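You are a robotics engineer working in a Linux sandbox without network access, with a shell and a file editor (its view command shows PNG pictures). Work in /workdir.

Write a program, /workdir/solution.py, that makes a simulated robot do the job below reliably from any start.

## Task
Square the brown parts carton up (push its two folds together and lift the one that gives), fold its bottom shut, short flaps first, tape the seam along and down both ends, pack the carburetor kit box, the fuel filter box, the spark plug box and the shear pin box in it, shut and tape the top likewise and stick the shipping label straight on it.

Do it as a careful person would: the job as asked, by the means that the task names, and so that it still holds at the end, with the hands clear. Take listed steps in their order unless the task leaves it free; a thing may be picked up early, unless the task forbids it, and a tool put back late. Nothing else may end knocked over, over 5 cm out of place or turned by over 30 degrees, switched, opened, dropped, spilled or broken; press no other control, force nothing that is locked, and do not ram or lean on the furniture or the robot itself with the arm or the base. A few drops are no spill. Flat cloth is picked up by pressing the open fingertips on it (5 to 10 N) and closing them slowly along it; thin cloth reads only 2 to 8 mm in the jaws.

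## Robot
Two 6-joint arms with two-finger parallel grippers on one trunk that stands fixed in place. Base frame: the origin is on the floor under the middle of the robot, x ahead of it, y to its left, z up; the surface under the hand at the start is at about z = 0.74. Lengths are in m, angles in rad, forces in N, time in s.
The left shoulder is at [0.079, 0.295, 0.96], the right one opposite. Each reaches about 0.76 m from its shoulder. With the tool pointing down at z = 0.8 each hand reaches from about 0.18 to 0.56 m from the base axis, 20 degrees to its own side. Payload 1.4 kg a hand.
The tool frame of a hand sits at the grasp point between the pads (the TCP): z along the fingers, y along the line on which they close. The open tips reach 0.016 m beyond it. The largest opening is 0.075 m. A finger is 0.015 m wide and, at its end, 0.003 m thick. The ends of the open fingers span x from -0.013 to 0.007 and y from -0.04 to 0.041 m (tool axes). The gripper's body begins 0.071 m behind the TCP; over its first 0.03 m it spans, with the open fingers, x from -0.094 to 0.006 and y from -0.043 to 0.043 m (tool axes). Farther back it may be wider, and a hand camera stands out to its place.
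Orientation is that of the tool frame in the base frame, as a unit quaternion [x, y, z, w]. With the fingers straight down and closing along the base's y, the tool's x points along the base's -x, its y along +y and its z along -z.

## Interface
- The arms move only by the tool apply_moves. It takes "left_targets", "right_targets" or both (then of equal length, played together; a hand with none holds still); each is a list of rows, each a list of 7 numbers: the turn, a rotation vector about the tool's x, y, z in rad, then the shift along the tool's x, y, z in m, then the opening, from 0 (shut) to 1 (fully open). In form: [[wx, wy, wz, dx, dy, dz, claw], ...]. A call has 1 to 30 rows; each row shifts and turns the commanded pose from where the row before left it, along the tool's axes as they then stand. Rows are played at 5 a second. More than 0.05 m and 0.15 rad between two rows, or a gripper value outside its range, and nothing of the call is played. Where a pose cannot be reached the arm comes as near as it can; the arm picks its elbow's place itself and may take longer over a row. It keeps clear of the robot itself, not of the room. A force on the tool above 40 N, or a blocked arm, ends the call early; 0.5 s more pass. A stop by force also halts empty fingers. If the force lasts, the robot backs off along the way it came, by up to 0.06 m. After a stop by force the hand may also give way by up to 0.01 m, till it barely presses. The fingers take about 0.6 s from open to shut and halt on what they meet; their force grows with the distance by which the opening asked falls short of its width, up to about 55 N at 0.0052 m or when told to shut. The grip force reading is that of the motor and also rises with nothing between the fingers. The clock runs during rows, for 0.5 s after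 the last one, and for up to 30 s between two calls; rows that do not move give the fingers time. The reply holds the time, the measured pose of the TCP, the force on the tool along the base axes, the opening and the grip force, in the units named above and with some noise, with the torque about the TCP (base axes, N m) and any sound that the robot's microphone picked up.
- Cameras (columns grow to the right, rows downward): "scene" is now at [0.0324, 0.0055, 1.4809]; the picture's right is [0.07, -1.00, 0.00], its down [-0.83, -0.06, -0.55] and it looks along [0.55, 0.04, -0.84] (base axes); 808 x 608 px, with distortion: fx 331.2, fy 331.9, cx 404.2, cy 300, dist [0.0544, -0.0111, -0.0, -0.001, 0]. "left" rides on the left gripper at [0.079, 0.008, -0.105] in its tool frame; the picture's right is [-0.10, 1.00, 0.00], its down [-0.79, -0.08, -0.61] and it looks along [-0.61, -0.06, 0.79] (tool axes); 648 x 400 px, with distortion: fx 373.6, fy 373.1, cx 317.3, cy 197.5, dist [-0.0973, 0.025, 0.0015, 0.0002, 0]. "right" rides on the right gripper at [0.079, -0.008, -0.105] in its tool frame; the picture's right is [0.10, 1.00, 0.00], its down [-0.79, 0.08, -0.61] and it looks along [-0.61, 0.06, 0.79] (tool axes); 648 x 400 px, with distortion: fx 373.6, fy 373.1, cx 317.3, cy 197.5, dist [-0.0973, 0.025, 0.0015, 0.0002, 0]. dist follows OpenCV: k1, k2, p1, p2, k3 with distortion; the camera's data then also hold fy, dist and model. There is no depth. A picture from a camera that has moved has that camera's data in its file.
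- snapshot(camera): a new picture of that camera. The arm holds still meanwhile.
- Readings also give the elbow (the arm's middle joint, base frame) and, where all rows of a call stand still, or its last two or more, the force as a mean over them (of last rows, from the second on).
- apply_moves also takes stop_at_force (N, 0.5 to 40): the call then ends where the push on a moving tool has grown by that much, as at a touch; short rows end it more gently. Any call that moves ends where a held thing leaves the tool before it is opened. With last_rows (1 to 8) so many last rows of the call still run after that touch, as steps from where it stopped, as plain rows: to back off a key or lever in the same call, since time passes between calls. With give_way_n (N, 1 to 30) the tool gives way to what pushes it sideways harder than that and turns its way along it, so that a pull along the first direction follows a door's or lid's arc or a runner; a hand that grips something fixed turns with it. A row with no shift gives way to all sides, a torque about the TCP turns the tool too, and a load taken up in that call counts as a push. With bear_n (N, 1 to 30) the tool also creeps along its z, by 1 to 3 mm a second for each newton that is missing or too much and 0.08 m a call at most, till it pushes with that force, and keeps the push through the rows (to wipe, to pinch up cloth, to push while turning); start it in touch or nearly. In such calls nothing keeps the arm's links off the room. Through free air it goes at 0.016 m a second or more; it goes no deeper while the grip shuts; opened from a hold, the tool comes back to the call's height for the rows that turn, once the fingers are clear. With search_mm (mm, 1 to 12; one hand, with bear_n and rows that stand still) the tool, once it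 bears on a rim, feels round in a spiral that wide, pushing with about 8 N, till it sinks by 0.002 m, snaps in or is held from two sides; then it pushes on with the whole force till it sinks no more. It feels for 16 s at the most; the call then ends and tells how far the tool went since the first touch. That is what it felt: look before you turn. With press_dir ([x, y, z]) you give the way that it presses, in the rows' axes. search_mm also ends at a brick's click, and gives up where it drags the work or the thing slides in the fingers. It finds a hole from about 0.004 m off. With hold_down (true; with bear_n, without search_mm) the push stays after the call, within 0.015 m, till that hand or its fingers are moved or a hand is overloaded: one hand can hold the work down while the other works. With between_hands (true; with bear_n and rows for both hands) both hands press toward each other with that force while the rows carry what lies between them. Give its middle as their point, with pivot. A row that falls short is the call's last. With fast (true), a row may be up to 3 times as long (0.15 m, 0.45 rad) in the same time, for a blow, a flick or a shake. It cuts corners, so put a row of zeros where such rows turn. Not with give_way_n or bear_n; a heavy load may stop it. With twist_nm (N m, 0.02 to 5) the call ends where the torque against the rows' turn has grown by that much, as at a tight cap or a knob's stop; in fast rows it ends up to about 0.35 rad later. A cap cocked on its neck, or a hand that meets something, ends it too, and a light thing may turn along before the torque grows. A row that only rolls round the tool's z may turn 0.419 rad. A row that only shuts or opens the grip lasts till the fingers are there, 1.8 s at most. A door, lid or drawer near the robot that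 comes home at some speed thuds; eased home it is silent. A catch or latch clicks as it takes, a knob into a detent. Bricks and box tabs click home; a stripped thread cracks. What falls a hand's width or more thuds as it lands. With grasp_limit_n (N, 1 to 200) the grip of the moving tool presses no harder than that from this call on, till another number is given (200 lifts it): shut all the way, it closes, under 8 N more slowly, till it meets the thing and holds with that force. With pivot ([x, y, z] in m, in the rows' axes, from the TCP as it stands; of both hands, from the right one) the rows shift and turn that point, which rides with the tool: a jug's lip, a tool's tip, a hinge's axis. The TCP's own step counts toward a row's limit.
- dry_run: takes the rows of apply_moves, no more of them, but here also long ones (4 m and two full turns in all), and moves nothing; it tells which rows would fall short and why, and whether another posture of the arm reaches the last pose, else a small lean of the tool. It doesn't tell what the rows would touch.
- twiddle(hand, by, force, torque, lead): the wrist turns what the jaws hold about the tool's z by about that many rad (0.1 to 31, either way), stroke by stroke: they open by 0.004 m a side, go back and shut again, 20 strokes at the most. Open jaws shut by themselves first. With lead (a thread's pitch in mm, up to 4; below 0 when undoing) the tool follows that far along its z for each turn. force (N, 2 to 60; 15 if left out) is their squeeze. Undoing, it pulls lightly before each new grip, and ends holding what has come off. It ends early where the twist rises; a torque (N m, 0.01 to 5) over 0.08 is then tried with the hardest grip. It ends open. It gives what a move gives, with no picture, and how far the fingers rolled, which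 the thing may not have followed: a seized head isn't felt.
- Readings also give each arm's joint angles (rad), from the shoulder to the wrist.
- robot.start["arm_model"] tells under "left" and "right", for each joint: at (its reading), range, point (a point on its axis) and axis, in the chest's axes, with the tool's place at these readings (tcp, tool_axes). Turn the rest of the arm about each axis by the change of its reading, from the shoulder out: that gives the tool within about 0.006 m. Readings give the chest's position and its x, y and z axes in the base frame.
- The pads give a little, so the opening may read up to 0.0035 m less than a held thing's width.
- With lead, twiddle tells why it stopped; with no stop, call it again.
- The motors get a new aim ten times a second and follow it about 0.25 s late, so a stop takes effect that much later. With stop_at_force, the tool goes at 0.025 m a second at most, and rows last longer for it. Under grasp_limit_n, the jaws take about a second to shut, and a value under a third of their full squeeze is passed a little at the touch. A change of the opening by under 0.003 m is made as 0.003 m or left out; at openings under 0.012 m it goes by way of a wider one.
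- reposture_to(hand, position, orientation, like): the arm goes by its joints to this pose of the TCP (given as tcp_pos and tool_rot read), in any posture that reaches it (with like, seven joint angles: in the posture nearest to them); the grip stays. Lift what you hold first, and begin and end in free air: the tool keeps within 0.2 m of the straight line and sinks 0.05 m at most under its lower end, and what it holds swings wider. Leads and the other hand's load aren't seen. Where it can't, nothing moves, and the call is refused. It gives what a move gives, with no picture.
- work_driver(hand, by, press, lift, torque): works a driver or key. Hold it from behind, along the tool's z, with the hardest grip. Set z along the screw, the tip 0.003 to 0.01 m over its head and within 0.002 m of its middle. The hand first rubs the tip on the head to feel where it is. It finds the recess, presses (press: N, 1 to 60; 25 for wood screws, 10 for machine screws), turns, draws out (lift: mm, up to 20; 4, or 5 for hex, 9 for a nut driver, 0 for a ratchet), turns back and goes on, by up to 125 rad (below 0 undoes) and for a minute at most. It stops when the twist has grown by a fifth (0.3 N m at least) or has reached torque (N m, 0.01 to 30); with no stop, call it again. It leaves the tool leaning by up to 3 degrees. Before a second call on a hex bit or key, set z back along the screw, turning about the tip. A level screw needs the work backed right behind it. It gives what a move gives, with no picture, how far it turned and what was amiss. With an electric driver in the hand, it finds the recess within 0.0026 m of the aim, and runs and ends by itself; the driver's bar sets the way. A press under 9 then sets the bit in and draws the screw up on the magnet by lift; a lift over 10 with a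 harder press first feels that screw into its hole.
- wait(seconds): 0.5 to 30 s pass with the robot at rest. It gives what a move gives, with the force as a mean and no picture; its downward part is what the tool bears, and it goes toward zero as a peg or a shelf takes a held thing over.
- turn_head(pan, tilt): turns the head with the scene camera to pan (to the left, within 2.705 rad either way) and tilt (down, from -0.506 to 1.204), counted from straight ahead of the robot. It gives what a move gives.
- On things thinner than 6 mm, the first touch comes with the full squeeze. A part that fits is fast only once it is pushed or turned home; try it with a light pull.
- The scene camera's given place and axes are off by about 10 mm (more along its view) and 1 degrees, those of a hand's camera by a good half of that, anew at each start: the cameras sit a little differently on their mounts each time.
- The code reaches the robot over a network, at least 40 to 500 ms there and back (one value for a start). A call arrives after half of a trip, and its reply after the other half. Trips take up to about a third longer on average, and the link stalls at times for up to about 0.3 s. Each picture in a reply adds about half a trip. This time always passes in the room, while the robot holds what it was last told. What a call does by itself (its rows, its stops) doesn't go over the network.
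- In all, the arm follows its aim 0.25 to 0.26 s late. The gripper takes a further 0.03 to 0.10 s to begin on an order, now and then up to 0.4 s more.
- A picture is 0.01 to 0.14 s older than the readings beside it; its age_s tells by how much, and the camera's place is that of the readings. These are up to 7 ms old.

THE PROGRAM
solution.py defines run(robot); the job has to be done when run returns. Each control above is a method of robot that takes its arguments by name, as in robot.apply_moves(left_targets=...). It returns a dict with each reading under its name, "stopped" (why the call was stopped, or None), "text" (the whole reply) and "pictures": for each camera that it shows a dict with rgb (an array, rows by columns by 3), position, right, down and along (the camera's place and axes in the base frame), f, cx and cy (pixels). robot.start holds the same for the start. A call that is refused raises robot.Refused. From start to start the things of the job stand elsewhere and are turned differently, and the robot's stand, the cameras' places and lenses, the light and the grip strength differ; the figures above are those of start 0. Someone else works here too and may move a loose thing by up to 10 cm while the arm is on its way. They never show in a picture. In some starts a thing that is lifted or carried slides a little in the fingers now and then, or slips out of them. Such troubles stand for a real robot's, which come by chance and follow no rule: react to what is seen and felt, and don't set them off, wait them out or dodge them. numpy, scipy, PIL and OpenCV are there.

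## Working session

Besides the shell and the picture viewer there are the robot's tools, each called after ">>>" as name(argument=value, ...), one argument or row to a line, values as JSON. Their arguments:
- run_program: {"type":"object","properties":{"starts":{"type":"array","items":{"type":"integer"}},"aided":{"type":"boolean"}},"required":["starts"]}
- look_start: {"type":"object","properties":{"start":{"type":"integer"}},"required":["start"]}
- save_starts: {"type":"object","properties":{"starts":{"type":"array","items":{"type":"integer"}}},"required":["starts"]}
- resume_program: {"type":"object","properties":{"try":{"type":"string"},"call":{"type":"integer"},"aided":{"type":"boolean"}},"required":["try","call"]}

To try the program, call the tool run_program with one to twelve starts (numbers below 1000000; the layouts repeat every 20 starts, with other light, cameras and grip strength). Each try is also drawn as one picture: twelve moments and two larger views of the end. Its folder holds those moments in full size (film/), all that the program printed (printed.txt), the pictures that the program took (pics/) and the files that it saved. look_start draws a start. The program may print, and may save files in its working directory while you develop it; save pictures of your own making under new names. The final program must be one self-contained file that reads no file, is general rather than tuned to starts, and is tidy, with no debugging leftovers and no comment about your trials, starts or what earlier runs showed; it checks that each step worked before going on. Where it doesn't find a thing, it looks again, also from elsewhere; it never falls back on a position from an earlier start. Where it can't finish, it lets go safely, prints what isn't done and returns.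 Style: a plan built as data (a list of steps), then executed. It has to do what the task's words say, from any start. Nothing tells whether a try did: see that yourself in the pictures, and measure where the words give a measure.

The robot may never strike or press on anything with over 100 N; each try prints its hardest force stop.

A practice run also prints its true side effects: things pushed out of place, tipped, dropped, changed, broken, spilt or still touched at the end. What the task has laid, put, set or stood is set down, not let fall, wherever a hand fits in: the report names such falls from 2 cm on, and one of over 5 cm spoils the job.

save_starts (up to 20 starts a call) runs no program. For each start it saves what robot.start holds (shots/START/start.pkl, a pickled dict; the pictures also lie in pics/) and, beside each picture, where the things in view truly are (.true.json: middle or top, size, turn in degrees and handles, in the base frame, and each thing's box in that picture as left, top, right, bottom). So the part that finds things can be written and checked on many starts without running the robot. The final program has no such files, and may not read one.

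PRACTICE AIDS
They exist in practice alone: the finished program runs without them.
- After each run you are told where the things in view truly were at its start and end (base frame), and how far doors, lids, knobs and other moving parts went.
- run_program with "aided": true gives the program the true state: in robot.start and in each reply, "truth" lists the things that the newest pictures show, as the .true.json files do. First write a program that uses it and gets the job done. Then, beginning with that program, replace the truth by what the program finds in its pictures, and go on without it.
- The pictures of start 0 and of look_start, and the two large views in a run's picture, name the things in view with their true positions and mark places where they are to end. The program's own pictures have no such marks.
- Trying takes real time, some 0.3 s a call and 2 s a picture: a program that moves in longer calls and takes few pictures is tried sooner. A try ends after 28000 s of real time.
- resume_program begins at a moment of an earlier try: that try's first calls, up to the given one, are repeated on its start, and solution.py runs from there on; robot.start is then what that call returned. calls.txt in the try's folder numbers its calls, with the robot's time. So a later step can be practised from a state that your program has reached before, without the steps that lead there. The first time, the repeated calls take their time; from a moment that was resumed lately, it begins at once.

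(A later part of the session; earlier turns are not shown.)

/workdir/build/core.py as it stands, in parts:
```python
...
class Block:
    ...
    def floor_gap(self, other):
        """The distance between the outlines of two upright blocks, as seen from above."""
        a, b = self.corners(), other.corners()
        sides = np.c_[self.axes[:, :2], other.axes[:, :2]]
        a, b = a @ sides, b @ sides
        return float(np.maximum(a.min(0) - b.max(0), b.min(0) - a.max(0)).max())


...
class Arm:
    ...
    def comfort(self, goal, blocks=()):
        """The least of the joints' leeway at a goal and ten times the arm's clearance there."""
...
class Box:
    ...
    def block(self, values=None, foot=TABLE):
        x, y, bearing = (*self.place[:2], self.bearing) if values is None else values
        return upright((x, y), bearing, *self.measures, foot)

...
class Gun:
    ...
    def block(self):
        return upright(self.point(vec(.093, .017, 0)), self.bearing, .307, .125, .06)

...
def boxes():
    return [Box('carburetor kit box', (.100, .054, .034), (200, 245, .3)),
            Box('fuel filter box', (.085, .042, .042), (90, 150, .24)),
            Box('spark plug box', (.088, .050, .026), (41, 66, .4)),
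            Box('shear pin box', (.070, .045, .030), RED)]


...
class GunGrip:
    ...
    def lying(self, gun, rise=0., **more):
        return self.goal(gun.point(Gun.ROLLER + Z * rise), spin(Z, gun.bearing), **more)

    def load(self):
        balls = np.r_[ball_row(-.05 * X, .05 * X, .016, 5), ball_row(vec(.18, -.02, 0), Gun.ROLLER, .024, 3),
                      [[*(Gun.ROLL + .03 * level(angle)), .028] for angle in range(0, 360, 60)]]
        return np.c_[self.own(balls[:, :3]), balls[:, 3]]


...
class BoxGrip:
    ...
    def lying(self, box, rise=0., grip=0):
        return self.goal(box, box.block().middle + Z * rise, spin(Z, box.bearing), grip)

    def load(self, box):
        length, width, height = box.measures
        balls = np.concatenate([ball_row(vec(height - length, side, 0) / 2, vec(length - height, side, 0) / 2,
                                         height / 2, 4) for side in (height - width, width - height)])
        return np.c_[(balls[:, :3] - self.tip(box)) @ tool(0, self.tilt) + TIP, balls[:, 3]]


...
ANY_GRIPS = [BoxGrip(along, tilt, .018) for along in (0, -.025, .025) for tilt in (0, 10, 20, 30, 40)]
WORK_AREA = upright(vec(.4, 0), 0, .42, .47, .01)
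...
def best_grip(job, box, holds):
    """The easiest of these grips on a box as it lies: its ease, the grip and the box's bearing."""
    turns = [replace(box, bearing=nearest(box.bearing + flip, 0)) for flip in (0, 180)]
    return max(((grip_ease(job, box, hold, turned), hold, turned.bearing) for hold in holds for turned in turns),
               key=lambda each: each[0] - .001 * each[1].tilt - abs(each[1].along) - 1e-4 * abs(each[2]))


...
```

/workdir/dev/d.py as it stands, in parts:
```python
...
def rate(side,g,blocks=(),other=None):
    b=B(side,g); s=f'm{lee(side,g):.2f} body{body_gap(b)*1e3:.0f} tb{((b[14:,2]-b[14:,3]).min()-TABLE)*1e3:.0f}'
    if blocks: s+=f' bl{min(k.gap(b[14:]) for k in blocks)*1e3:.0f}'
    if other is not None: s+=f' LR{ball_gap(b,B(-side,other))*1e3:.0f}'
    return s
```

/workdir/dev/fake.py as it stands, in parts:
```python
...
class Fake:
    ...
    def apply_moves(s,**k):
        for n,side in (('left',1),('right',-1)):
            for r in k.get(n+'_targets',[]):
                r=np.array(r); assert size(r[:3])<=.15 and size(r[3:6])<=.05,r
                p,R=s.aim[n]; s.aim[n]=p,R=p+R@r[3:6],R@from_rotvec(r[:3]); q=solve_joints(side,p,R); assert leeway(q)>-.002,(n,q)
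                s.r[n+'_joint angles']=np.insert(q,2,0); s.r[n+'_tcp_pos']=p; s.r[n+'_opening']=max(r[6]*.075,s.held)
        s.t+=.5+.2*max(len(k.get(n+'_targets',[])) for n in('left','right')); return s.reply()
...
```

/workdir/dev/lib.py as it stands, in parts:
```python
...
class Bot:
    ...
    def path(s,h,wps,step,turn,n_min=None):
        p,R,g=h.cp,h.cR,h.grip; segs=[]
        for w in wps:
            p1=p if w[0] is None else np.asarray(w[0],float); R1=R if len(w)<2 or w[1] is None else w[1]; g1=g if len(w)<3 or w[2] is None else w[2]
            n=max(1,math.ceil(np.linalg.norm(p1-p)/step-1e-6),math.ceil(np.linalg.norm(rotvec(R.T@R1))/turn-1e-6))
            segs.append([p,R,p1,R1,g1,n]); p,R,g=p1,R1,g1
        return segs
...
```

```bash
cd /workdir; cat src/66_tape.py src/68_turn.py
```

```text
# ---------------------------------------------------------------------------------------------
# The tape gun
# ---------------------------------------------------------------------------------------------

@dataclass
class GunGrip:
    """A grip on the gun's handle: the fingertips' place and the hand's axes, in the gun's axes."""
    tip: np.ndarray
    turn: np.ndarray

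    def own(self, point):
        """A point of the gun in the tool frame."""
        return (point - self.tip) @ self.turn + TIP

    def goal(self, roller, axes, push=NOTHING, borne=1., grip=0):
        weight = borne * Gun.WEIGHT * Z
        return Goal(roller, axes @ self.turn, grip, push + weight, self.own(Gun.ROLLER),
                    np.cross(axes @ (Gun.BALANCE - Gun.ROLLER), weight))

    def lying(self, gun, rise=0., **more):
        return self.goal(gun.point(Gun.ROLLER + Z * rise), spin(Z, gun.bearing), **more)

    def load(self):
        balls = np.r_[ball_row(-.05 * X, .05 * X, .016, 5), ball_row(vec(.18, -.02, 0), Gun.ROLLER, .024, 3),
                      [[*(Gun.ROLL + .03 * level(angle)), .028] for angle in range(0, 360, 60)]]
        return np.c_[self.own(balls[:, :3]), balls[:, 3]]


# The gun can be reached as it lies only with the first grip, and can tape only with the second.
TURNING_GRIP = GunGrip(vec(0, 0, -.022), tool(0, 0))
TAPING_GRIP = GunGrip(vec(.05, 0, -.022), tool(0, 8, 180))


def grip_gun(job, hold):
    """Take the gun by its handle and lift it off the table."""
    body, gun = job.body, job.gun
    right = body.right
    job.find(gun)
    job.travel(right, hold.lying(gun, .07, borne=0, grip=.8))
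    job.confirm(gun)
    body.go(right, hold.lying(gun, .03, borne=0, grip=.8))
    body.go(right, hold.lying(gun, borne=0, grip=.8), step=.012)
    body.set_grip(right, 0, grasp_limit_n=200)
    if not .015 < right.opening < .027:
        raise Trouble('the handle of the tape gun is not between the fingers')
    right.load, right.put_back = hold.load(), partial(lay_gun, job, hold, replace(gun))
    job.gun_home = job.gun_home or replace(gun)
    body.go(right, hold.lying(gun, .01), hold.lying(gun, .045), step=.015)
    note('gun', DEV.gun_error(right, hold))  #DEV


def lay_gun(job, hold, spot):
    """Lay the gun down at a spot and take the hand away."""
    body, right = job.body, job.body.right
    body.travel(right, hold.lying(spot, .05), job.blocks(job.gun))
    body.go(right, hold.lying(spot, .01), hold.lying(spot, -.002, borne=0), step=.008)
    here = right.here()
    body.release(right, .8)
    job.gun.place, job.gun.bearing = spot.place, spot.bearing
    body.go(right, here.shifted(Z * .02), right.ease(here.shifted(Z * .09)))
    job.park(right)


def turning_spot(job):
    """A free spot near its own where the gun, turned crosswise, can be taken with either grip."""
    home, right = job.gun_home, job.body.right
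    blocks = job.blocks(job.gun) + [upright(WORK_PLACE, 0, .3, .36, .01)]
    spots = []
    for ahead in np.arange(-.14, .03, .02):
        for aside in np.arange(-.16, .05, .02):
            for bearing in range(-150, -70, 10):
                roll = home.point(Gun.ROLL + vec(ahead, aside, 0))
                spots.append(Gun(roll - spin(Z, bearing) @ Gun.ROLL, bearing))

    def merit(spot):
        room = min(spot.block().floor_gap(block) for block in blocks)
        if room < 0:
            return room - 1
        reach = min(right.comfort(hold.lying(spot, rise, grip=.8), blocks)
                    for hold in (TURNING_GRIP, TAPING_GRIP) for rise in (0, .07))
        return min(reach, 10 * room, .3) - .3 * size(spot.point(Gun.ROLL) - home.point(Gun.ROLL))

    return max(spots, key=merit)


def turn_gun(job):
    grip_gun(job, TURNING_GRIP)
    job.gun_spot = job.gun_spot or turning_spot(job)
    lay_gun(job, TURNING_GRIP, job.gun_spot)


def return_gun(job):
    grip_gun(job, TURNING_GRIP)
    lay_gun(job, TURNING_GRIP, job.gun_home)
    job.find(job.gun)
    if size(job.gun.block().middle - job.gun_home.block().middle) > .025 or abs(
            job.gun.bearing - job.gun_home.bearing) > 15:
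        raise Trouble('the tape gun is not back in its place')


class Taping:
    """One run of the gun's roller: up the far end, along the seam and down the near end.

    The roller's place is counted along, across and up from the middle of the carton's upper face.
    `lean` is how far the handle leans toward the robot.
    """
    END, RADIUS = Carton.LENGTH / 2 + Carton.BOARD, .013

    def __init__(self, job):
        self.job, self.body, self.carton = job, job.body, job.carton
        self.trim = 0.          # added across to the commands, to keep the roller on the seam
        self.bias = NOTHING     # what the roller's place reads too much, as found by touch
        self.hold = None        # the left hand's goal
        self.rips = 0           # how often the tape was heard to run

    def roller(self):
        offset = self.body.right.point(TAPING_GRIP.own(Gun.ROLLER)) - self.carton.point(0, 0, 0)
        return offset @ spin(Z, self.carton.bearing) - self.bias

    def goal(self, along, up, lean, ahead=0., down=0.):
        carton = self.carton
        axes = spin(Z, carton.bearing) @ spin(Y, -lean) @ np.c_[-Z, X, -Y]
        return TAPING_GRIP.goal(carton.point(*(self.bias + (along, self.trim, up))), axes, carton.along * ahead - Z * down)

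    def roll(self, along, up, lean, ahead=0., down=0., step=.008):
        """Move the roller while it pushes; the left hand pushes back."""
        goals = {self.body.right: [self.goal(along, up, lean, ahead, down)]}
        if self.hold:
            goals[self.body.left] = [replace(self.hold, push=self.hold.push - self.carton.along * ahead * .7)]
        self.body.heard = ''
        self.body.move(goals, step=step)
        self.trim -= .7 * self.roller()[1]
        note('roller', self.roller(), DEV.true_roller(self), self.trim)  #DEV
        self.rips += self.body.heard.count('rip')

    def straddle(self):
        """The open left hand presses both long flaps shut, near the end that is taped last."""
        body, carton = self.body, self.carton
        press = Goal(carton.point(-.07, 0, 0), tool(carton.bearing, 38), 1)
        self.job.travel(body.left, press.shifted(Z * .09))
        body.go(body.left, press.shifted(Z * .035), press.shifted(Z * .015, push=-8 * Z),
                press.shifted(Z * .008, push=-11 * Z), step=.012)
        self.hold = replace(press, push=-12 * Z, grip=.4)
        body.go(body.left, *[replace(self.hold, grip=grip) for grip in (.9, .8, .7, .6, .5, .4, .4)], step=.012)
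        note('straddle', (body.left.point() - press.place) @ spin(Z, carton.bearing))  #DEV

    def far_end(self):
        body, wall, up = self.body, self.END + self.RADIUS, -.055
        body.travel(body.right, self.goal(wall + .035, .04, 5), self.job.blocks(self.job.gun))
        self.roll(wall + .03, up, 2, step=.02)
        for along in np.arange(wall + .005, wall - .07, -.012):
            self.roll(along, up, 2)
            if self.roller()[0] - along > .016:
                break
        else:
            raise Trouble('the roller does not meet the far end of the carton')
        self.bias = vec(self.roller()[0] - wall, 0, 0)
        self.roll(wall, up, 2, -6)
        self.bias = self.bias + vec(self.roller()[0] - wall, 0, 0)
        while self.roller()[0] > wall - .015:
            up += .01 if up < -.02 else .005
            if up > .04:
                raise Trouble('the roller does not get over the far edge of the carton')
            self.roll(wall, up, np.interp(up, (-.04, .02), (2, 10)), np.interp(up, (-.005, .012), (-6, -4.5)))
        if self.rips < 3:
            raise Trouble('the tape does not take on the far end')
        self.roll(self.roller()[0], self.RADIUS, 12, -1, 7)
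        if abs(self.roller()[2] - self.RADIUS) > .02:
            raise Trouble('the roller is not on top of the carton')
        self.bias = self.bias + vec(0, 0, self.roller()[2] - self.RADIUS)
        note('bias', self.bias)  #DEV

    def seam(self):
        body, carton = self.body, self.carton
        for along in (.09, .07, .045, .02):
            self.roll(along, self.RADIUS, 13, -1, 7)
        here, self.hold = body.left.here(), None
        body.go(body.left, here, *[here.shifted(spin(Z, carton.bearing) @ step) for step in (
            vec(-.02, 0, .015), vec(-.05, 0, .03), vec(-.06, .05, .05), vec(-.03, .18, .06))], step=.015)
        for along, lean in ((-.01, 14), (-.04, 18), (-.065, 28), (-.085, 40)):
            self.roll(along, self.RADIUS, lean, -1, 7)

    def near_end(self):
        body, carton = self.body, self.carton
        brace = Goal(carton.point(.06, 0, 0), tool(-95, 57), 1)
        body.go(body.left, body.left.ease(brace.shifted(carton.across * .08 + Z * .07)), brace.shifted(Z * .025))
        self.hold = replace(brace, push=-9 * Z)
        body.go(body.left, brace, self.hold, step=.012)
        self.roll(-.095, self.RADIUS, 48, 0, 6)
        along, _, top = self.roller()
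        while self.roller()[2] > top - .006 and along > -.17:
            along -= .005
            self.roll(along, top, 48, 0, np.interp(along, (-.118, -.106), (3.5, 6)))
        wall = -self.END - self.RADIUS
        self.roll(wall - .005, -.016, 48)
        self.roll(wall, -.016, 48, 3)
        for up in (-.014, -.028, -.04, -.05):
            self.roll(wall, up, 48, 6.5, .5)
        for lean in (40, 32, 24):
            self.roll(wall, -.05, lean, 5)
        self.roll(wall - .03, -.045, 28)
        self.hold = None
        self.roll(wall - .035, .06, 22, step=.02)
        here = body.left.here()
        body.go(body.left, here, body.left.ease(here.shifted(carton.across * .06 + Z * .06)), step=.02)


def take_gun(job):
    job.see_carton()
    grip_gun(job, TAPING_GRIP)


def tape(job):
    run = Taping(job)
    run.straddle()
    job.body.look()  #DEV
    run.far_end()
    job.body.look()  #DEV
    run.seam()
    job.body.look()  #DEV
    run.near_end()
    job.body.look()  #DEV


def put_gun(job):
    job.park(job.body.left)
    lay_gun(job, TAPING_GRIP, job.gun_spot)
    carton = job.see_carton([90] * 4)
    seam = [carton.point(along, 0, -.003) for along in np.linspace(-.09, .09, 10)]
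    end = [carton.point(-Taping.END, 0, up) for up in (-.02, -.03, -.04)]
    saturation = cv2.blur(balanced(job.view)[..., 1], (3, 3))
    on, left, right = (saturation[tuple(job.view.pixels(seam + end + carton.across * aside).round().astype(int).T[::-1])]
                       for aside in (0, .05, -.05))
    note('tape', ((on - (left + right) / 2) / 10))  #DEV
    if (on - (left + right) / 2).min() < .06:
        raise Trouble('the tape does not run all along the seam and down the end')


# ---------------------------------------------------------------------------------------------
# Carrying the carton between both hands
# ---------------------------------------------------------------------------------------------

TURNING_PLACE = vec(.42, 0, TABLE)


def palm(arm, place, bearing, pitch, out=0., squeeze=0., lift=0.):
    """An open hand with the outer face of a finger flat on a long wall of a carton at this place."""
    outward = level(bearing + 90) * arm.side
    return Goal(place + outward * (Carton.WIDTH / 2 + Carton.BOARD + out),
                tool(bearing, pitch) @ spin(X, 18 * arm.side), 1, Z * lift - outward * squeeze,
                vec(-.022, -arm.side * .052, -.02))


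def carry(job, height, pitch, path):
    """Squeeze the carton between both hands, take it through (place, bearing, pitch) and let go."""
    body, carton = job.body, job.carton
    start = at_height(carton.place, height), carton.bearing

    def hands(*poses, step=.012):
        body.move({arm: [palm(arm, *pose) for pose in poses] for arm in body.arms}, step=step, swing=.1)

    def span():
        return size(np.subtract(*[arm.point(palm(arm, *start, 0).at) for arm in body.arms]))

    for arm in body.arms:
        job.travel(arm, palm(arm, start[0] + Z * .02, start[1], min(pitch, 45), .05))
    hands((*start, pitch, .03), step=.025)
    hands((*start, pitch, .005), (*start, pitch, 0, 7))
    body.look()  #DEV
    for pose in path[:-1]:
        note('span', span())  #DEV
        if not .135 < span() < .185:
            break
        hands((*pose, 0, 7, .5))
    else:
        pose = path[-1]
        body.look()  #DEV
        hands((pose[0] + Z * .015, *pose[1:], 0, 7, .5), (pose[0] - Z * .006, *pose[1:], 0, 7))
        hands((*pose, .03))
        carton.place, carton.bearing = at_height(pose[0], TABLE), pose[1]
        hands((pose[0] + Z * .02, pose[1], max(pose[2], 20), .055), step=.025)
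        return
    raise Trouble('the carton is not between the hands')


def shift_carton(job, *pose):
    """Bring the carton to a place and bearing, or else back to where it is folded and taped."""
    (place, bearing), carton = pose or job.work_pose, job.see_carton()
    height = max(carton.middle[2] + .008, TABLE + .082)
    carry(job, height, 30, [(at_height(carton.place + (place - carton.place) * share, height + .018 * (share < 1)),
                             carton.bearing + (bearing - carton.bearing) * share, 30) for share in (0, .5, .99, 1)])
    job.park()
    job.see_carton()


def quarter_turn(job):
    """Tip the carton a quarter turn away from the robot, in the air."""
    carton = job.see_carton()
    low, high, end = ((.865, .925, .849), (.86, .90, .80))[carton.quarters]
    path = [(at_height(carton.place, (low + high) / 2), carton.bearing, 68)]
    path += [(at_height(TURNING_PLACE, high), 0, pitch) for pitch in (56, 37, 19, 0)]
    carry(job, low, 68, path + [(at_height(TURNING_PLACE, end), 0, -17)])
    carton.quarters += 1
    job.park()
    job.see_carton([0] * 4)
```

```bash
cd /workdir; dev/lg 075_start14 2 2 200 | grep -v "^@\|look scene$\|^TROUBLE\|^print" | sed -n '16,42p' | sed 's/stopped in.*|/STOP/'; dev/lg 075_start14 2 3 200 | tail -22 | cut -c1-130 | head -16;  dev/lg 075_start7 2 2 260 | grep -A3 "blocked" | cut -c1-250 | head -5; dev/lg 075_start3 1 1 400 | grep -B2 -m1 "out of reach"
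```

```text
== 2 raise a flap of the flat carton (call 123, t 235)
#124 look scene >find flat carton ([281,11,740] -28.8 97 83) >ease -279m >drag [410,35,740] -4.0 385m 269m
#125 L 402,41,794 e3,2,3 o12 | C[290,16,746]y-119t0 lw2
#126 R 328,-101,792 e5,1,-1 o0
#127 look scene >confirm flat carton ([6,0,0] 2.3 98 70)
#128 L 399,43,748 e29,-19,33 o0 R 335,-95,757 e44,27,29 o0 | C[290,16,746]y-117t0
#129 L 406,52,747 e3,-26,29 o0 R 365,-96,755 e27,15,19 o0 | C[294,22,746]y-118t0
#130 L 434,66,747 e8,-20,29 o0 R 363,-99,742 e13,7,9 o0 | C[318,54,746]y-127t0
#131 L 443,70,746 e4,-21,30 o0 R 361,-100,740 e-14,-3,10 o0 | C[326,60,746]y-128t0
#132 L 442,64,752 e-14,-35,34 o0 R 363,-97,747 e-59,-18,17 o0 STOP C[322,65,746]y-130t0
#134 L 438,71,816 e-3,3,-11 o0
#135 R 360,-101,815 e-4,-2,-8 o0
#136 L 257,493,1033 e-3,-7,2 o75
#137 R 257,-498,1024 e-3,2,-6 o74 | C[371,122,742]y-130t0 lw0
== 2 raise a flap of the flat carton (call 138, t 269)
#139 look scene >find flat carton ([313,60,740] -40.5 96 89) >ease -423m >drag [410,35,740] -4.0 269m 269m
#140 L 394,154,792 e2,1,0 o27 | C[322,65,746]y-130t0 lw2
#141 R 264,0,788 e3,1,-3 o0
#142 look scene >confirm flat carton ([4,4,0] 2.0 99 62)
#143 L 393,154,754 e41,-15,32 o0 R 267,6,758 e28,36,32 o0 | C[324,68,747]y-130t1
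#144 L 391,157,750 e14,-14,18 o0 R 311,-6,758 e30,32,28 o0 | C[324,68,746]y-129t0
#145 L 395,156,749 e9,-16,19 o0 R 316,-14,757 e27,33,27 o0 | C[325,69,746]y-131t0
#146 L 404,155,750 e9,-19,19 o0 R 338,-31,756 e28,26,25 o0 | C[329,70,746]y-133t0
#147 L 412,156,750 e11,-19,19 o0 R 356,-35,756 e22,25,25 o0 | C[337,73,746]y-134t0
#148 L 417,158,750 e13,-18,20 o0 R 366,-36,755 e10,29,25 o0 | C[344,73,746]y-132t0
#149 L 422,159,750 e16,-15,20 o0 R 392,-40,753 e4,31,25 o0 | C[358,65,746]y-126t0
#150 L 422,158,750 e18,-13,20 o0 R 408,-47,754 e11,27,25 o0 | C[361,61,746]y-124t0
#180 L 423,-11,747 e63,-52,66 o0 R 337,-30,813 e-36,-4,-33 o75 | bbf-51 >flap 51.9 66m 8
#181 L 423,-11,748 e63,-51,65 o0 R 363,-34,825 e-27,-3,-29 o75 | bbf-76 >flap 78.1 64m 8
#182 L 419,-4,754 e-5,3,-13 o0 R 285,-14,800 e2,0,-7 o75 | C[416,41,746]y-98t0 bbf-37
#183 L 421,142,868 e-3,0,-10 o0
#184 R 269,-40,873 e0,-3,-13 o75
#185 L 258,495,1039 e-2,-5,8 o75
#186 R 256,-499,1024 e-4,2,-7 o75 | C[426,115,742]y-98t0 bbf0 lw0
#187 look scene
== 3 take the carton by that flap (call 188, t 382)
#189 R 278,-3,812 e0,1,-5 o64 | C[416,41,746]y-98t0 bbf-37 lw2
#190 look right
#191 R 319,-8,777 e2,2,-2 o64
#192 R 319,-10,776 e2,1,-3 o3 | C[418,41,748]y-98t1 bbf-40
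#193 look right | C[417,41,748]y-98t1
#194 wait | C[417,41,747]y-98t1
TROUBLE 10 Trouble('a move ended early (right hand out of reach, approached as far as the arm can)')
#156 L 449,-180,765 e63,-57,90 o0 R 361,-197,818 e-45,-16,-37 o75 stopped in row 2 (left hand): the arm was blocked (hand on something outside); the command | C[446,-130,750]y-95t2 bbf-46
print: Trying to raise a flap of the flat carton: a move ended early (stopped in row 2 (left hand): the arm was blocked (hand o
TROUBLE 2 Trouble('a move ended early (stopped in row 2 (left hand): the arm was blocked (hand on something outside); the commanded pose is now the measured one)')
@ play:595 < move:612 < raise_flap:1305 < carry_out:2252
#157 look scene | bbf-47
== 1 move the boxes out of the way (call 63, t 109)
#64 look scene >find spark plug box ([212,231,740] 56.7 100 94) >move spark plug box 250m 25m 0 [420,450,740] -30
#65 L 207,218,827 e3,-1,4 o75 left hand out of reach, approached as far as the arm can: row 11 (row 11: the arm would meet the robot's body; short by 0.004 m and 0.0 rad)
```

```bash
cd /workdir; cat src/70_pack.py; cat dev/d.py; head -50 dev/dry.py
```

```text
# ---------------------------------------------------------------------------------------------
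# The boxes
# ---------------------------------------------------------------------------------------------

@dataclass
class BoxGrip:
    """A grip across a box: the fingertips' distance from its middle, the hand's tilt and its depth."""
    along: float
    tilt: float
    depth: float = .013

    def tip(self, box):
        return vec(self.along, 0, box.measures[2] / 2 - self.depth)

    def goal(self, box, middle, axes, grip=0):
        return Goal(middle + axes @ self.tip(box), axes @ tool(0, self.tilt), grip)

    def lying(self, box, rise=0., grip=0):
        return self.goal(box, box.block().middle + Z * rise, spin(Z, box.bearing), grip)

    def load(self, box):
        length, width, height = box.measures
        balls = np.concatenate([ball_row(vec(height - length, side, 0) / 2, vec(length - height, side, 0) / 2,
                                         height / 2, 4) for side in (height - width, width - height)])
        return np.c_[(balls[:, :3] - self.tip(box)) @ tool(0, self.tilt) + TIP, balls[:, 3]]


@dataclass
class Slot:
    """A box's place on the carton's floor: its middle along the seam, and its inner side across."""
    along: float
    across: float
    hold: BoxGrip
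    lean: float


# The hand only fits into the middle of the carton, so it holds each box by an end, and leans.
SLOTS = [Slot(-.046, .010, BoxGrip(.038, 3), 14), Slot(-.050, -.014, BoxGrip(.030, 3), -11),
         Slot(.048, -.010, BoxGrip(-.034, 12), -14), Slot(.050, .013, BoxGrip(-.025, 16), 12)]


ANY_GRIPS = [BoxGrip(along, tilt, .018) for along in (0, -.025, .025) for tilt in (0, 10, 20, 30, 40)]
WORK_AREA = upright(vec(.4, 0), 0, .42, .47, .01)


def grip_ease(job, box, hold, lying):
    blocks = [block.grown(-.009) if block.half.min() > .01 else block for block in job.blocks(box)]
    return min(.25, *(job.body.left.comfort(hold.lying(lying, rise, 1), blocks) for rise in (0, .04)))


def best_grip(job, box, holds):
    """The easiest of these grips on a box as it lies: its ease, the grip and the box's bearing."""
    turns = [replace(box, bearing=nearest(box.bearing + flip, 0)) for flip in (0, 180)]
    return max(((grip_ease(job, box, hold, turned), hold, turned.bearing) for hold in holds for turned in turns),
               key=lambda each: each[0] - .001 * each[1].tilt - abs(each[1].along) - 1e-4 * abs(each[2]))


def grip_box(job, box, hold, bearing):
    """Look at a box from close by, take it and lift it off the table."""
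    body, left = job.body, job.body.left
    box.bearing = bearing
    job.travel(left, replace(hold, along=-.015).lying(box, .075, 1))
    body.wait(.5)
    seen = replace(box)
    if not seen.find(body.look(left)) or size(seen.place - box.place) > .025 or abs(
            nearest(seen.bearing - bearing, 0, 180)) > 15:
        raise Trouble(f'the {box.name} is not where it was')
    note('box', seen.place - box.place, nearest(seen.bearing - bearing, 0, 180), DEV.box_error(seen))  #DEV
    box.place, box.bearing = seen.place, nearest(seen.bearing, bearing, 180)
    body.go(left, left.ease(hold.lying(box, .055, 1)), step=.02)
    trim = body.creep(left, *[hold.lying(box, rise, 1) for rise in (.035, .024, .014, .006, 0)])
    body.set_grip(left, 0, grasp_limit_n=15)
    left.load, left.put_back = hold.load(box), partial(put_box, job, box, hold, replace(box))
    body.go(left, hold.lying(box, .015).shifted(trim), left.ease(hold.lying(box, .05)), step=.012)


def see_grip(job, box, hold):
    """How the box truly sits in the hand."""
    left = job.body.left
    if abs(left.opening - box.measures[1] + .001) > .005:
        raise Trouble(f'the {box.name} is not between the fingers')
    view, tip, turn = job.body.look(left), left.point(), left.turn()

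    def shape(values):
        axes = turn @ tool(0, values[1]).T
        middle = tip - axes @ BoxGrip(*values[:3]).tip(box) + axes[:, 1] * values[3]
        return [Block(middle, axes, vec(*box.measures) / 2).corners()]

    fit = Fit(view, box.evidence(view, 31), shape, [(hold.along, hold.tilt, hold.depth, 0)], (.006, 6, .004, .002),
              balanced(view)[..., 2] < 0)
    note('held', fit.values[[0, 2, 3]], float(fit.values[1]), hold.along, hold.tilt, round(fit.quality * 100), DEV.box_in_hand(left, box))  #DEV
    return hold


def put_box(job, box, hold, spot):
    """Set the held box down on the table."""
    body, left = job.body, job.body.left
    job.travel(left, hold.lying(spot, .05), box)
    trim = body.creep(left, *[hold.lying(spot, rise) for rise in (.025, .012, .004, -.003)])
    body.release(left, 1)
    box.place, box.bearing = spot.place, spot.bearing
    body.go(left, hold.lying(box, .03, 1).shifted(trim), left.ease(hold.lying(box, .08, 1)), step=.015)
    job.park(left)


def free_spot(job, box, hold):
    """A spot out of the way, from which a box is easy to pack."""
    blocks, packing = job.blocks(box), SLOTS[job.boxes.index(box)].hold
    spots = [replace(box, place=vec(x, y, TABLE), bearing=bearing) for x in np.arange(.3, .54, .03)
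             for y in np.arange(.27, .52, .03) for bearing in (-30, 0, 30)]

    def merit(spot):
        room = min(.045 + spot.block().floor_gap(WORK_AREA), *(spot.block().floor_gap(block) for block in blocks))
        if room < .02 or not job.on_table(spot.block().grown(vec(.02, .02, 0))):
            return -1
        return min(4 * room, grip_ease(job, box, hold, spot), grip_ease(job, box, packing, spot)) - .1 * size(
            spot.place - box.place)

    best = max(spots, key=merit)
    if merit(best) < 0:
        raise Trouble(f'there is no room for the {box.name}')
    return best


def move_box(job, box):
    job.find(box)
    _, hold, bearing = best_grip(job, box, ANY_GRIPS)
    spot = free_spot(job, box, hold)
    note('move', box.name, _, hold.along, hold.tilt, spot.place, spot.bearing)  #DEV
    grip_box(job, box, hold, bearing)
    put_box(job, box, see_grip(job, box, hold), spot)
    job.find(box)


def clear_work_area(job):
    for box in sorted(job.boxes, key=lambda box: -box.place[1]):
        if box.block().floor_gap(WORK_AREA) < 0:
            move_box(job, box)


def spread_short_flaps(job):
    """Bend both short flaps outward, out of the way of the hand's camera."""
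    body, carton = job.body, job.see_carton()
    folds = (Fold(body.left, carton.point(-.107, 0, -.008), -carton.along, {0: (carton.bearing, 20, 0)}, 1, .05),
             Fold(body.right, carton.point(.107, 0, -.008), carton.along, {0: (carton.bearing + 80, 38, -10)}, 0, .05))
    for fold in folds:
        job.travel(fold.arm, fold.beside(-.025, .11, 0))
    body.move({fold.arm: [fold.beside(-.025, .05, 0), fold.goal(-5, 2 * fold.inward)] for fold in folds}, step=.012)
    turn_flaps(body, folds, 58)
    body.wait(4)
    body.look()  #DEV
    body.move({fold.arm: [fold.goal(30), fold.beside(0, .06, 0), fold.beside(0, .11, 0)] for fold in folds}, step=.02)
    job.park()
    if job.see_carton([-35, -35, 0, 0]).flaps[0] > -22:
        raise Trouble('the near flap does not stay out of the way')


def pack(job, number):
    """Set a box down in its slot in the carton."""
    body, left, box, slot = job.body, job.body.left, job.boxes[number], SLOTS[number]
    carton = job.see_carton()
    job.find(box)
    if best_grip(job, box, [slot.hold])[0] < .14:
        move_box(job, box)
    _, hold, bearing = best_grip(job, box, [slot.hold])
    grip_box(job, box, hold, bearing)
    _, width, height = box.measures
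    side = math.copysign(1, slot.across)

    def held(rise, grip=0):
        free = np.clip((rise - .045) / .05, 0, 1)
        axes = spin(Z, carton.bearing) @ spin(X, slot.lean * (1 - free))
        edge = carton.point(slot.along * (1 - .2 * free), slot.across * (1 - free) - side * width / 2 * free, 0)
        middle = at_height(edge, TABLE + 2 * Carton.BOARD + rise) + axes @ vec(0, side * width, height) / 2
        return left.ease(hold.goal(box, middle, axes, grip), .1)

    job.travel(left, held(.24), box)
    hold = see_grip(job, box, hold)
    body.go(left, *[held(rise) for rise in (.19, .16, .13, .1)], step=.02)
    trim = body.creep(left, *[held(rise) for rise in (.075, .055, .04, .025, .01, -.002)])
    body.look(left)  #DEV
    note('down', left.point() - held(0).place, DEV.box_in_hand(left, box))  #DEV
    loose = (width + .008) / WIDEST
    body.release(left, loose)
    box.packed = True
    body.go(left, held(.02, loose).shifted(trim), *[held(rise, loose) for rise in (.045, .07, .1, .13)], step=.015)
    body.look(left)  #DEV
    body.go(left, *[held(rise, loose) for rise in (.16, .19, .23)])
    job.park(left)
    job.see_carton()
    note('packed', DEV.packed(job))  #DEV


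"""design helpers on the new model"""
import sys; sys.path[:0]=['/workdir/build','/workdir/dev']
from core import *
import itertools
np.set_printoptions(precision=3,suppress=True,linewidth=200)
L,R=Arm('left',1),Arm('right',-1)
def qload(side,g):
    q=g.joints(side); j,h=chain(side,q)[2:]; t=np.cross(h,g.place-j)@g.push+h@g.twist
    return q,q+t/STIFFNESS+FLEX*(t-weight_torque(side,q))
def lee(side,g): return min(map(leeway,qload(side,g)))
def B(side,g,load=None): return arm_balls(side,g.joints(side),(g.grip or 0)*WIDEST,load)
def rate(side,g,blocks=(),other=None):
    b=B(side,g); s=f'm{lee(side,g):.2f} body{body_gap(b)*1e3:.0f} tb{((b[14:,2]-b[14:,3]).min()-TABLE)*1e3:.0f}'
    if blocks: s+=f' bl{min(k.gap(b[14:]) for k in blocks)*1e3:.0f}'
    if other is not None: s+=f' LR{ball_gap(b,B(-side,other))*1e3:.0f}'
    return s
"""dry.py layout first last : runs steps on the kinematic stand-in"""
import sys,json,glob,traceback; sys.path[:0]=['/workdir/build','/workdir/dev']
import core as C, numpy as np
from fake import Fake
class D:
    def __getattr__(s,n): return lambda *a,**k:None
C.DEV=D()
GUNS={3:(.25,-.36,0),6:(.065,-.57,-35),7:(.47,-.58,0),8:(.345,-.46,2),9:(.3,-.45,0),12:(.26,-.53,4),13:(.3,-.41,0),14:(.24,-.47,3),15:(.33,-.4,0),16:(.24,-.45,0),17:(.25,-.38,0)}
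def layout(k):
    T={}
    for f in glob.glob(f'/workdir/shots/{k}/pics/*.true.json'):
        t=json.load(open(f))
        for x in (t if isinstance(t,list) else t.get('things',t)): T[x['name']]=x
    return T
def make(k):
    job=C.Job(C.Body(Fake(k))); T=layout(k)
    job.find=lambda *a,**k:None; job.body.look=lambda *a:None; C.Box.find=lambda *a,**k:True; job.see_carton=lambda f=None:(f is not None and setattr(job.carton,'flaps',np.array(f,float)),job.carton)[1]
    if 'brown parts carton' in T:
        x=T['brown parts carton']; y=x['yaw']+90; job.flat.bearing=y; job.flat.place=C.at_height(x['centre'],.74)-C.level(y+90)*.075
    if 'red tape gun' in T: x=T['red tape gun']; job.gun.place=np.array(x['handles'][0]); job.gun.bearing=x['yaw']
    else: job.gun.place=C.vec(*GUNS[k][:2],.769); job.gun.bearing=GUNS[k][2]
    job.gun_home=C.replace(job.gun)
    if 'shipping label' in T: x=T['shipping label']; job.label.place=np.array(x['centre']); job.label.bearing=C.nearest(x['yaw']+90,0,180)
    for b in job.boxes: x=T[b.name]; b.place=C.at_height(x['centre'],.74); b.bearing=x['yaw']
    job.leaflet=C.Block(C.vec(.66,0,.873),C.spin(C.Y,27),C.vec(.004,.23,.155))
    return job
C.see_grip=lambda j,b,h:h; C.Job.on_table=lambda *a:True; C.Job.confirm=lambda *a:None
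if __name__=='__main__':
    for k in map(int,sys.argv[1].split(',')):
        job=make(k); job.park(); a,b=int(sys.argv[2]),int(sys.argv[3]); out=[]
        if a>5: job.carton=C.Carton(C.WORK_PLACE,C.WORK_BEARING,np.array([88.,88,50,50]) if 7<a<12 else np.zeros(4),int(sys.argv[4]) if len(sys.argv)>4 else 0)
        for p in C.PLAN[a:b]:
            t=job.body.robot.t; n=p.do.__name__; job.body.robot.held=.003 if 'pinch' in n else .022 if 'gun' in n else .047 if 'pack' in n else 0
            try: p.do(job,*p.arguments); out.append(f'{n} {job.body.robot.t-t:.0f}s')
            except Exception as e: out.append(f'{n} {e!r} '+' < '.join(f'{f.name}:{f.lineno}' for f in traceback.extract_tb(e.__traceback__)[::-1][:4]))
        print(k,'; '.join(out),*([job.gun_spot.place.round(2),job.gun_spot.bearing] if job.gun_spot else []))
```

```bash
cd /workdir; dev/lg 075_start3 1 1 150 | grep "^#" | head -12; dev/lg 075_start14 10 10 300 | grep -B7 -A9 -m1 "^#348" | cut -c1-260; grep -rn "commanded pose" runs/075_start3/*.txt | head -3 | cut -c1-300; grep -n "short\|relax" dev/lib.py | head
```

```text
### 075_start3
#64 look scene >find spark plug box ([212,231,740] 56.7 100 94) >move spark plug box 250m 25m 0 [420,450,740] -30
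#65 L 207,218,827 e3,-1,4 o75 left hand out of reach, approached as far as the arm can: row 11 (row 11: the arm would meet the robot's body; short by 
#66 look scene
#67 L 204,220,902 e-4,2,-5 o75
#68 R 262,-502,1026 e0,0,0 o75
#69 L 255,501,1029 e-5,0,-1 o75
#71 look scene >find spark plug box ([212,231,740] 56.9 100 94) >move spark plug box 250m 25m 0 [420,450,740] -30
#72 L 208,222,825 e4,3,2 o75 left hand out of reach, approached as far as the arm can: row 11 (row 11: the arm would meet the robot's body; short by 0
#73 look scene
#74 L 204,221,899 e-3,0,-6 o75
#75 R 262,-503,1026 e0,0,0 o75
#341 R 206,119,1036 e-27,20,-17 o22 | C[402,-28,874]y150t90 >roller [-110,-2,-26] [-122,10,-24] 5m
#342 R 206,121,1024 e-27,21,-16 o22 heard: rip >roller [-111,0,-38] [-123,12,-37] 5m
#343 R 207,122,1016 e-27,21,-15 o22 | C[403,-30,873]y150t90 >roller [-111,1,-46] [-123,12,-46] 4m
#344 L 431,-55,925 e30,-31,57 o75 R 229,107,1022 e-18,12,-33 o22 | C[412,-36,869]y151t90 >roller [-100,-3,-51] [-124,13,-51] 6m
#345 R 247,98,1035 e-21,13,-37 o22 heard: snap | C[412,-36,869]y150t90 >roller [-100,2,-51] [-123,15,-51] 5m
#346 L 432,-56,925 e30,-31,57 o75 R 268,85,1047 e-22,14,-40 o22 | C[414,-36,869]y149t90 >roller [-101,6,-49] [-128,17,-49] 0m
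#347 L 440,-56,924 e18,-25,51 o75 R 221,106,1044 e-5,-4,-47 o22 >roller [-149,-1,-52] [-174,10,-54] 1m
#348 R 226,108,1117 e-10,9,-91 o22 right hand out of reach, approached as far as the arm can: row 5 (row 5: the arm would meet the other arm; short by 0.019 m and 0.017 rad)
print: Trying to tape the bottom: a move ended early (right hand out of reach, approached as far as the arm can).
TROUBLE 10 Trouble('a move ended early (right hand out of reach, approached as far as the arm can)')
@ play:595 < move:612 < roll:1663 < near_end:1735 < tape:1753
#349 look scene
#350 L 440,-58,989 e1,-3,-13 o75
#351 R 227,107,1116 e0,0,0 o22
#352 L 257,495,1041 e-3,-6,9 o75 | lw0
#353 R 350,-334,797 e5,40,-9 o22 | lw87 fbf0
#354 R 349,-334,749 e13,32,5 o22 | rbf0
```

```bash
cd /workdir; cat > solution.py <<'E'
import sys; sys.path.insert(0,'/workdir/dev'); import harness
import numpy as np
from scipy.spatial.transform import Rotation as Ro
def run(robot):
    def show(t,r,side='left'):
        print(t,r['t'],r[side+'_tcp_pos'],np.round(Ro.from_quat(r[side+'_tool_rot']).as_rotvec(),3),[l for l in r['text'].split('\n') if not l.startswith(('t:','left_','right_','chest','head'))],[k for k in r if 'reach' in k])
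    Z=[0]*6+[1]
    r=robot.apply_moves(left_targets=[[0,0,0,0,0,.03,1]]*4); show('down',r)
    d=robot.dry_run(left_targets=[[0,0,0,.045,0,0,1]]*5); print(d)
    r=robot.apply_moves(left_targets=[[0,0,0,.045,0,0,1]]*5); show('short',r)
    r=robot.apply_moves(left_targets=[Z]*2); show('still',r)
    r=robot.apply_moves(left_targets=[[0,0,0,-.04,0,0,1]]*3); show('+.12',r)
    r=robot.reposture_to(hand='left',position=[.33,.22,.90],orientation=[0,1,0,0],like=r['left_joint angles']); show('rep',r)
    r=robot.apply_moves(left_targets=[[0,0,0,-.04,0,0,1]]*2); show('+.08',r)
    r=robot.apply_moves(left_targets=[[0,0,0,.04,0,0,1]]*2); show('-.08',r)
    r=robot.reposture_to(hand='left',position=[.33,.22,.90],orientation=[0,1,0,0],like=r['left_joint angles']); show('rep',r)
    r=robot.apply_moves(left_targets=[[0,0,0,0,-.045,0,1]]*6,right_targets=[[0,0,0,0,0,.01,1]]*6); show('other',r); show('',r,'right')
    r=robot.apply_moves(left_targets=[[0,0,0,0,.04,0,1]]*3); show('+.12y',r)
E
```

```text
(no output)
```

>>> run_program(
  starts=[8],
  aided=true,
)

```text
start 8: the program ran to its end; ended at 11 s after 11 calls; force stops 0; side effects: none; picture: runs/076_start8/film.png
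truly, at the start (base frame, m): brown parts carton middle [0.43, 0.015, 0.742], turned -90.0 degrees; carburetor kit box middle [0.516, 0.378, 0.757], turned -5.0 degrees; brown parts carton inside top [0.383, 0.015, 0.818], turned -90.0 degrees; fuel filter box middle [0.53, 0.284, 0.761], turned -42.0 degrees; spark plug box middle [0.313, 0.286, 0.753], turned 172.0 degrees; shear pin box middle [0.327, 0.404, 0.755], turned -26.0 degrees; shipping label middle [0.6, -0.305, 0.815], turned -90.0 degrees; brown parts carton back bottom flap middle [0.339, -0.135, 0.751], turned to 0.0 degrees (shut 90.0, open 0.0); brown parts carton front bottom flap middle [0.339, 0.015, 0.742], turned to 0.0 degrees (shut 90.0, open 0.0); brown parts carton left bottom flap middle [0.343, 0.045, 0.748], turned to 0.0 degrees (shut 90.0, open 0.0); brown parts carton back wall middle [0.43, -0.135, 0.751], turned to 178.0 degrees (shut 90.0, open 0.0); brown parts carton left wall middle [0.43, 0.045, 0.748], turned to 2.0 degrees (shut 90.0, open 0.0); brown parts carton left top flap middle [0.517, 0.045, 0.748], turned to 0.0 degrees (shut 90.0, open 0.0); brown parts carton back top flap middle [0.521, -0.135, 0.751], turned to 0.0 degrees (shut 90.0, open 0.0); brown parts carton front top flap middle [0.521, 0.015, 0.742], turned to 0.0 degrees (shut 90.0, open 0.0)
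truly, at the end (base frame, m): brown parts carton middle [0.43, 0.015, 0.742], turned -90.0 degrees; carburetor kit box middle [0.516, 0.378, 0.757], turned -5.0 degrees; brown parts carton inside top [0.383, 0.015, 0.818], turned -90.0 degrees; fuel filter box middle [0.53, 0.284, 0.761], turned -42.0 degrees; spark plug box middle [0.313, 0.286, 0.753], turned 172.0 degrees; shear pin box middle [0.327, 0.404, 0.755], turned -26.0 degrees; shipping label middle [0.6, -0.305, 0.815], turned -90.0 degrees; brown parts carton left bottom flap middle [0.343, 0.045, 0.748], turned to 0.0 degrees (shut 90.0, open 0.0); brown parts carton back bottom flap middle [0.339, -0.135, 0.751], turned to 0.0 degrees (shut 90.0, open 0.0); brown parts carton left wall middle [0.43, 0.045, 0.748], turned to 2.0 degrees (shut 90.0, open 0.0); brown parts carton front bottom flap middle [0.339, 0.015, 0.742], turned to 0.0 degrees (shut 90.0, open 0.0); brown parts carton back wall middle [0.43, -0.135, 0.751], turned to 178.0 degrees (shut 90.0, open 0.0); brown parts carton left top flap middle [0.517, 0.045, 0.748], turned to 0.0 degrees (shut 90.0, open 0.0); brown parts carton front top flap middle [0.521, 0.015, 0.742], turned to 0.0 degrees (shut 90.0, open 0.0); brown parts carton back top flap middle [0.521, -0.135, 0.751], turned to 0.0 degrees (shut 90.0, open 0.0)
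truly, parts that move: brown parts carton back bottom flap turns from 90 (shut) to 0 (open) degrees: 0 at the start, 0 to 0 on the way, 0 at the end; brown parts carton front bottom flap turns from 90 (shut) to 0 (open) degrees: 0 at the start, 0 to 0 on the way, 0 at the end; brown parts carton left bottom flap turns from 90 (shut) to 0 (open) degrees: 0 at the start, 0 to 0 on the way, 0 at the end; brown parts carton back wall turns from 90 (shut) to 0 (open) degrees: 178 at the start, 178 to 178 on the way, 178 at the end; brown parts carton left wall turns from 90 (shut) to 0 (open) degrees: 2 at the start, 2 to 2 on the way, 2 at the end; brown parts carton left top flap turns from 90 (shut) to 0 (open) degrees: 0 at the start, 0 to 0 on the way, 0 at the end; brown parts carton back top flap turns from 90 (shut) to 0 (open) degrees: 0 at the start, 0 to 0 on the way, 0 at the end; brown parts carton front top flap turns from 90 (shut) to 0 (open) degrees: 0 at the start, 0 to 0 on the way, 0 at the end
parts carton back wall', 'centre': [0.43, -0.135, 0.751], 'moves': 'turns', 'axis': [-1.0, 0.0, 0.0], 'pivot': [0.43, -0.24, 0.749], 'now': 178.0, 'shut_open': [90.0, 0.0]}, {'name': 'brown parts carton front top flap', 'centre': [0.521, 0.015, 0.742], 'handles': [[0.551, 0.015, 0.742]], 'moves': 'turns', 'axis': [0.0, -1.0, 0.0], 'pivot': [0.483, 0.015, 0.742], 'now': 0.0, 'shut_open': [90.0, 0.0]}, {'name': 'brown parts carton back top flap', 'centre': [0.521, -0.135, 0.751], 'handles': [[0.551, -0.135, 0.751]], 'moves': 'turns', 'axis': [0.0, 1.0, 0.0], 'pivot': [0.483, -0.135, 0.751], 'now': 0.0, 'shut_open': [90.0, 0.0]}], 'pictures': {}}
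short 2.8 [0.2287, 0.279, 0.8334] [0.003 3.138 0.009] ["left hand out of reach, approached as far as the arm can: row 4 (row 4: the arm would meet the robot's body; short by 0.032 m and 0.0 rad)", "left joints allow a turn about the tool's z of: [0.0, -1.92]"] ['left hand out of reach, approached as far as the arm can']
still 3.8 [0.2286, 0.279, 0.8334] [0.003 3.138 0.009] ["left joints allow a turn about the tool's z of: [0.0, -1.92]"] []
+.12 5.0 [0.347, 0.2765, 0.8365] [-0.006  3.124  0.012] ["left joints allow a turn about the tool's z of: [2.269, -2.094]"] []
rep 5.9 [0.3283, 0.2206, 0.8961] [-0.003 -3.132 -0.009] [] []
+.08 6.9 [0.4104, 0.2198, 0.9021] [-0.003  3.132  0.   ] ["left joints allow a turn about the tool's z of: [2.269, -1.92]"] []
-.08 7.8 [0.3319, 0.2212, 0.8995] [-0.    -3.136 -0.006] ["left joints allow a turn about the tool's z of: [2.443, -1.745]"] []
rep 8.6 [0.3304, 0.2215, 0.8986] [-0.    -3.132 -0.009] [] []
other 10.0 [0.3306, 0.0717, 0.8985] [ 0.003  3.136 -0.013] ['left hand out of reach, approached as far as the arm can: row 4 (row 4: the arm would meet the other arm; short by 0.031 m and 0.0 rad)', "left joints allow a turn about the tool's z of: [0.0, -1.396]", "right joints allow a turn about the tool's z of: [1.222, 0.0]"] ['left hand out of reach, approached as far as the arm can']
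 10.0 [0.2662, -0.06, 0.9598] [0.   3.14 0.  ] ['left hand out of reach, approached as far as the arm can: row 4 (row 4: the arm would meet the other arm; short by 0.031 m and 0.0 rad)', "left joints allow a turn about the tool's z of: [0.0, -1.396]", "right joints allow a turn about the tool's z of: [1.222, 0.0]"] ['left hand out of reach, approached as far as the arm can']
+.12y 11.2 [0.3309, 0.1908, 0.8972] [ 0.006 -3.134 -0.006] ["left joints allow a turn about the tool's z of: [2.443, -1.745]"] []
```

```bash
cd /workdir; dev/py <<'E'
from d import *
import pickle
job,k,n,T=pickle.load(open('runs/075_start3/ck01_63.pkl','rb'))
box=job.boxes[2]; e,hold,b=best_grip(job,box,ANY_GRIPS); box.bearing=b; print(e,hold,b)
for al in (-.015,0,.025):
  for rise in (.075,.04,0):
    g=replace(hold,along=al).lying(box,rise,1); print(al,rise,rate(1,g),job.body.left.comfort(g))
job,k,n,T=pickle.load(open('runs/075_start7/ck01_63.pkl','rb'))
for b in job.boxes: print(b.name,b.place,b.bearing,b.block().floor_gap(WORK_AREA),best_grip(job,b,ANY_GRIPS))
print(job.flat,job.label,job.gun,job.leaflet.middle,job.work_pose)
E
dev/lg 075_start7 2 2 200 | grep "^#.*ease"|cut -c1-200
```

```text
0.25 BoxGrip(along=0.025, tilt=0, depth=0.018) 56.75172718152439
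-0.015 0.075 m0.45 body2 tb161 0.1205086397590688
-0.015 0.04 m0.37 body-6 tb126 0.03973842996986145
-0.015 0 m0.30 body-5 tb86 0.050264579056889525
0 0.075 m0.46 body10 tb161 0.20274884267221266
0 0.04 m0.38 body2 tb126 0.11741931349416501
0 0 m0.32 body2 tb86 0.12328942994556094
0.025 0.075 m0.50 body24 tb161 0.3354272264269747
0.025 0.04 m0.43 body15 tb126 0.2522957875522563
0.025 0 m0.37 body16 tb86 0.25558590146117394
carburetor kit box [0.534 0.153 0.74 ] 12.277265806640946 -0.119086623965181 (0.25, BoxGrip(along=0, tilt=10, depth=0.018), np.float64(12.27726580664094))
fuel filter box [ 0.657 -0.036  0.74 ] 4.047568430867897 0.002936009053442712 (-0.26622316503737603, BoxGrip(along=-0.025, tilt=40, depth=0.018), np.float64(4.047568430867898))
spark plug box [0.38  0.138 0.74 ] 21.294134626889992 -0.13597328697667077 (0.25, BoxGrip(along=0, tilt=0, depth=0.018), np.float64(21.294134626889985))
shear pin box [0.512 0.294 0.74 ] 15.417893979974487 0.02833249349169198 (0.25, BoxGrip(along=0, tilt=0, depth=0.018), np.float64(15.41789397997448))
FlatCarton(place=array([ 0.439, -0.192,  0.74 ]), bearing=np.float64(-13.303043353488377)) Label(place=array([ 0.699, -0.399,  0.815]), bearing=np.float64(22.10558006936284), height=0.815) Gun(place=array([ 0.452, -0.581,  0.769]), bearing=np.float64(3.1589006058527502)) [ 0.842 -0.004  0.873] (array([ 0.41, -0.04,  0.74]), np.float64(-35.0))
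#109 look scene >find flat carton ([439,-192,740] -13.3 96 100) >ease -442m >drag [425,-115,740] -12.0 456m 456m
#121 look scene >find flat carton ([434,-159,740] -11.1 96 100) >ease -218m >drag [425,-115,740] -12.0 456m 456m
#132 look scene >find flat carton ([432,-145,740] -10.2 96 100) >ease -130m >drag [425,-115,740] -12.0 456m 456m
#143 look scene >find flat carton ([426,-118,740] -12.0 96 100) >ease 342m
#163 look scene >find flat carton ([461,-122,740] -544m 96 100) >ease -151m >drag [440,-90,740] -4.0 456m 456m
#175 look scene >find flat carton ([455,-110,740] -1.5 96 100) >ease -70m >drag [440,-90,740] -4.0 456m 456m
```

>>> look_start(
  start=7,
)

```text
t: 0.0
left_tcp_pos: [0.3141, 0.1097, 0.9565]
left_tool_rot: [0.002, 1.0, -0.003, 0.0]
left_force: [0.3, 0.0, -0.7]
left_ft_torque: [0.0, -0.03, -0.04]
left_opening: 0.075
left_grasp_force: 0.0
left_joint angles: [0.565, 0.312, 0.0, 1.557, 1.269, 1.564, 0.562]
left_elbow: [0.1452, 0.246, 1.211]
right_tcp_pos: [0.3548, -0.1715, 0.9562]
right_tool_rot: [-0.001, 1.0, 0.004, 0.001]
right_force: [0.1, -0.4, -0.4]
right_ft_torque: [0.0, 0.01, 0.0]
right_opening: 0.075
right_grasp_force: 0.0
right_joint angles: [0.36, 0.344, 0.0, 1.513, 1.278, 1.564, 0.358]
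right_elbow: [0.1621, -0.2619, 1.2079]
chest position: [-0.0, -0.0001, 0.96]
chest axes: [[1.0, 0.0, 0.0], [0.0, 1.0, 0.0], [0.0, 0.0, 1.0]]
head pan, tilt: [-0.026, 0.981]
pictures: runs/077_start7/pics/000_scene.png, runs/077_start7/pics/000_right.png, runs/077_start7/pics/000_left.png
```

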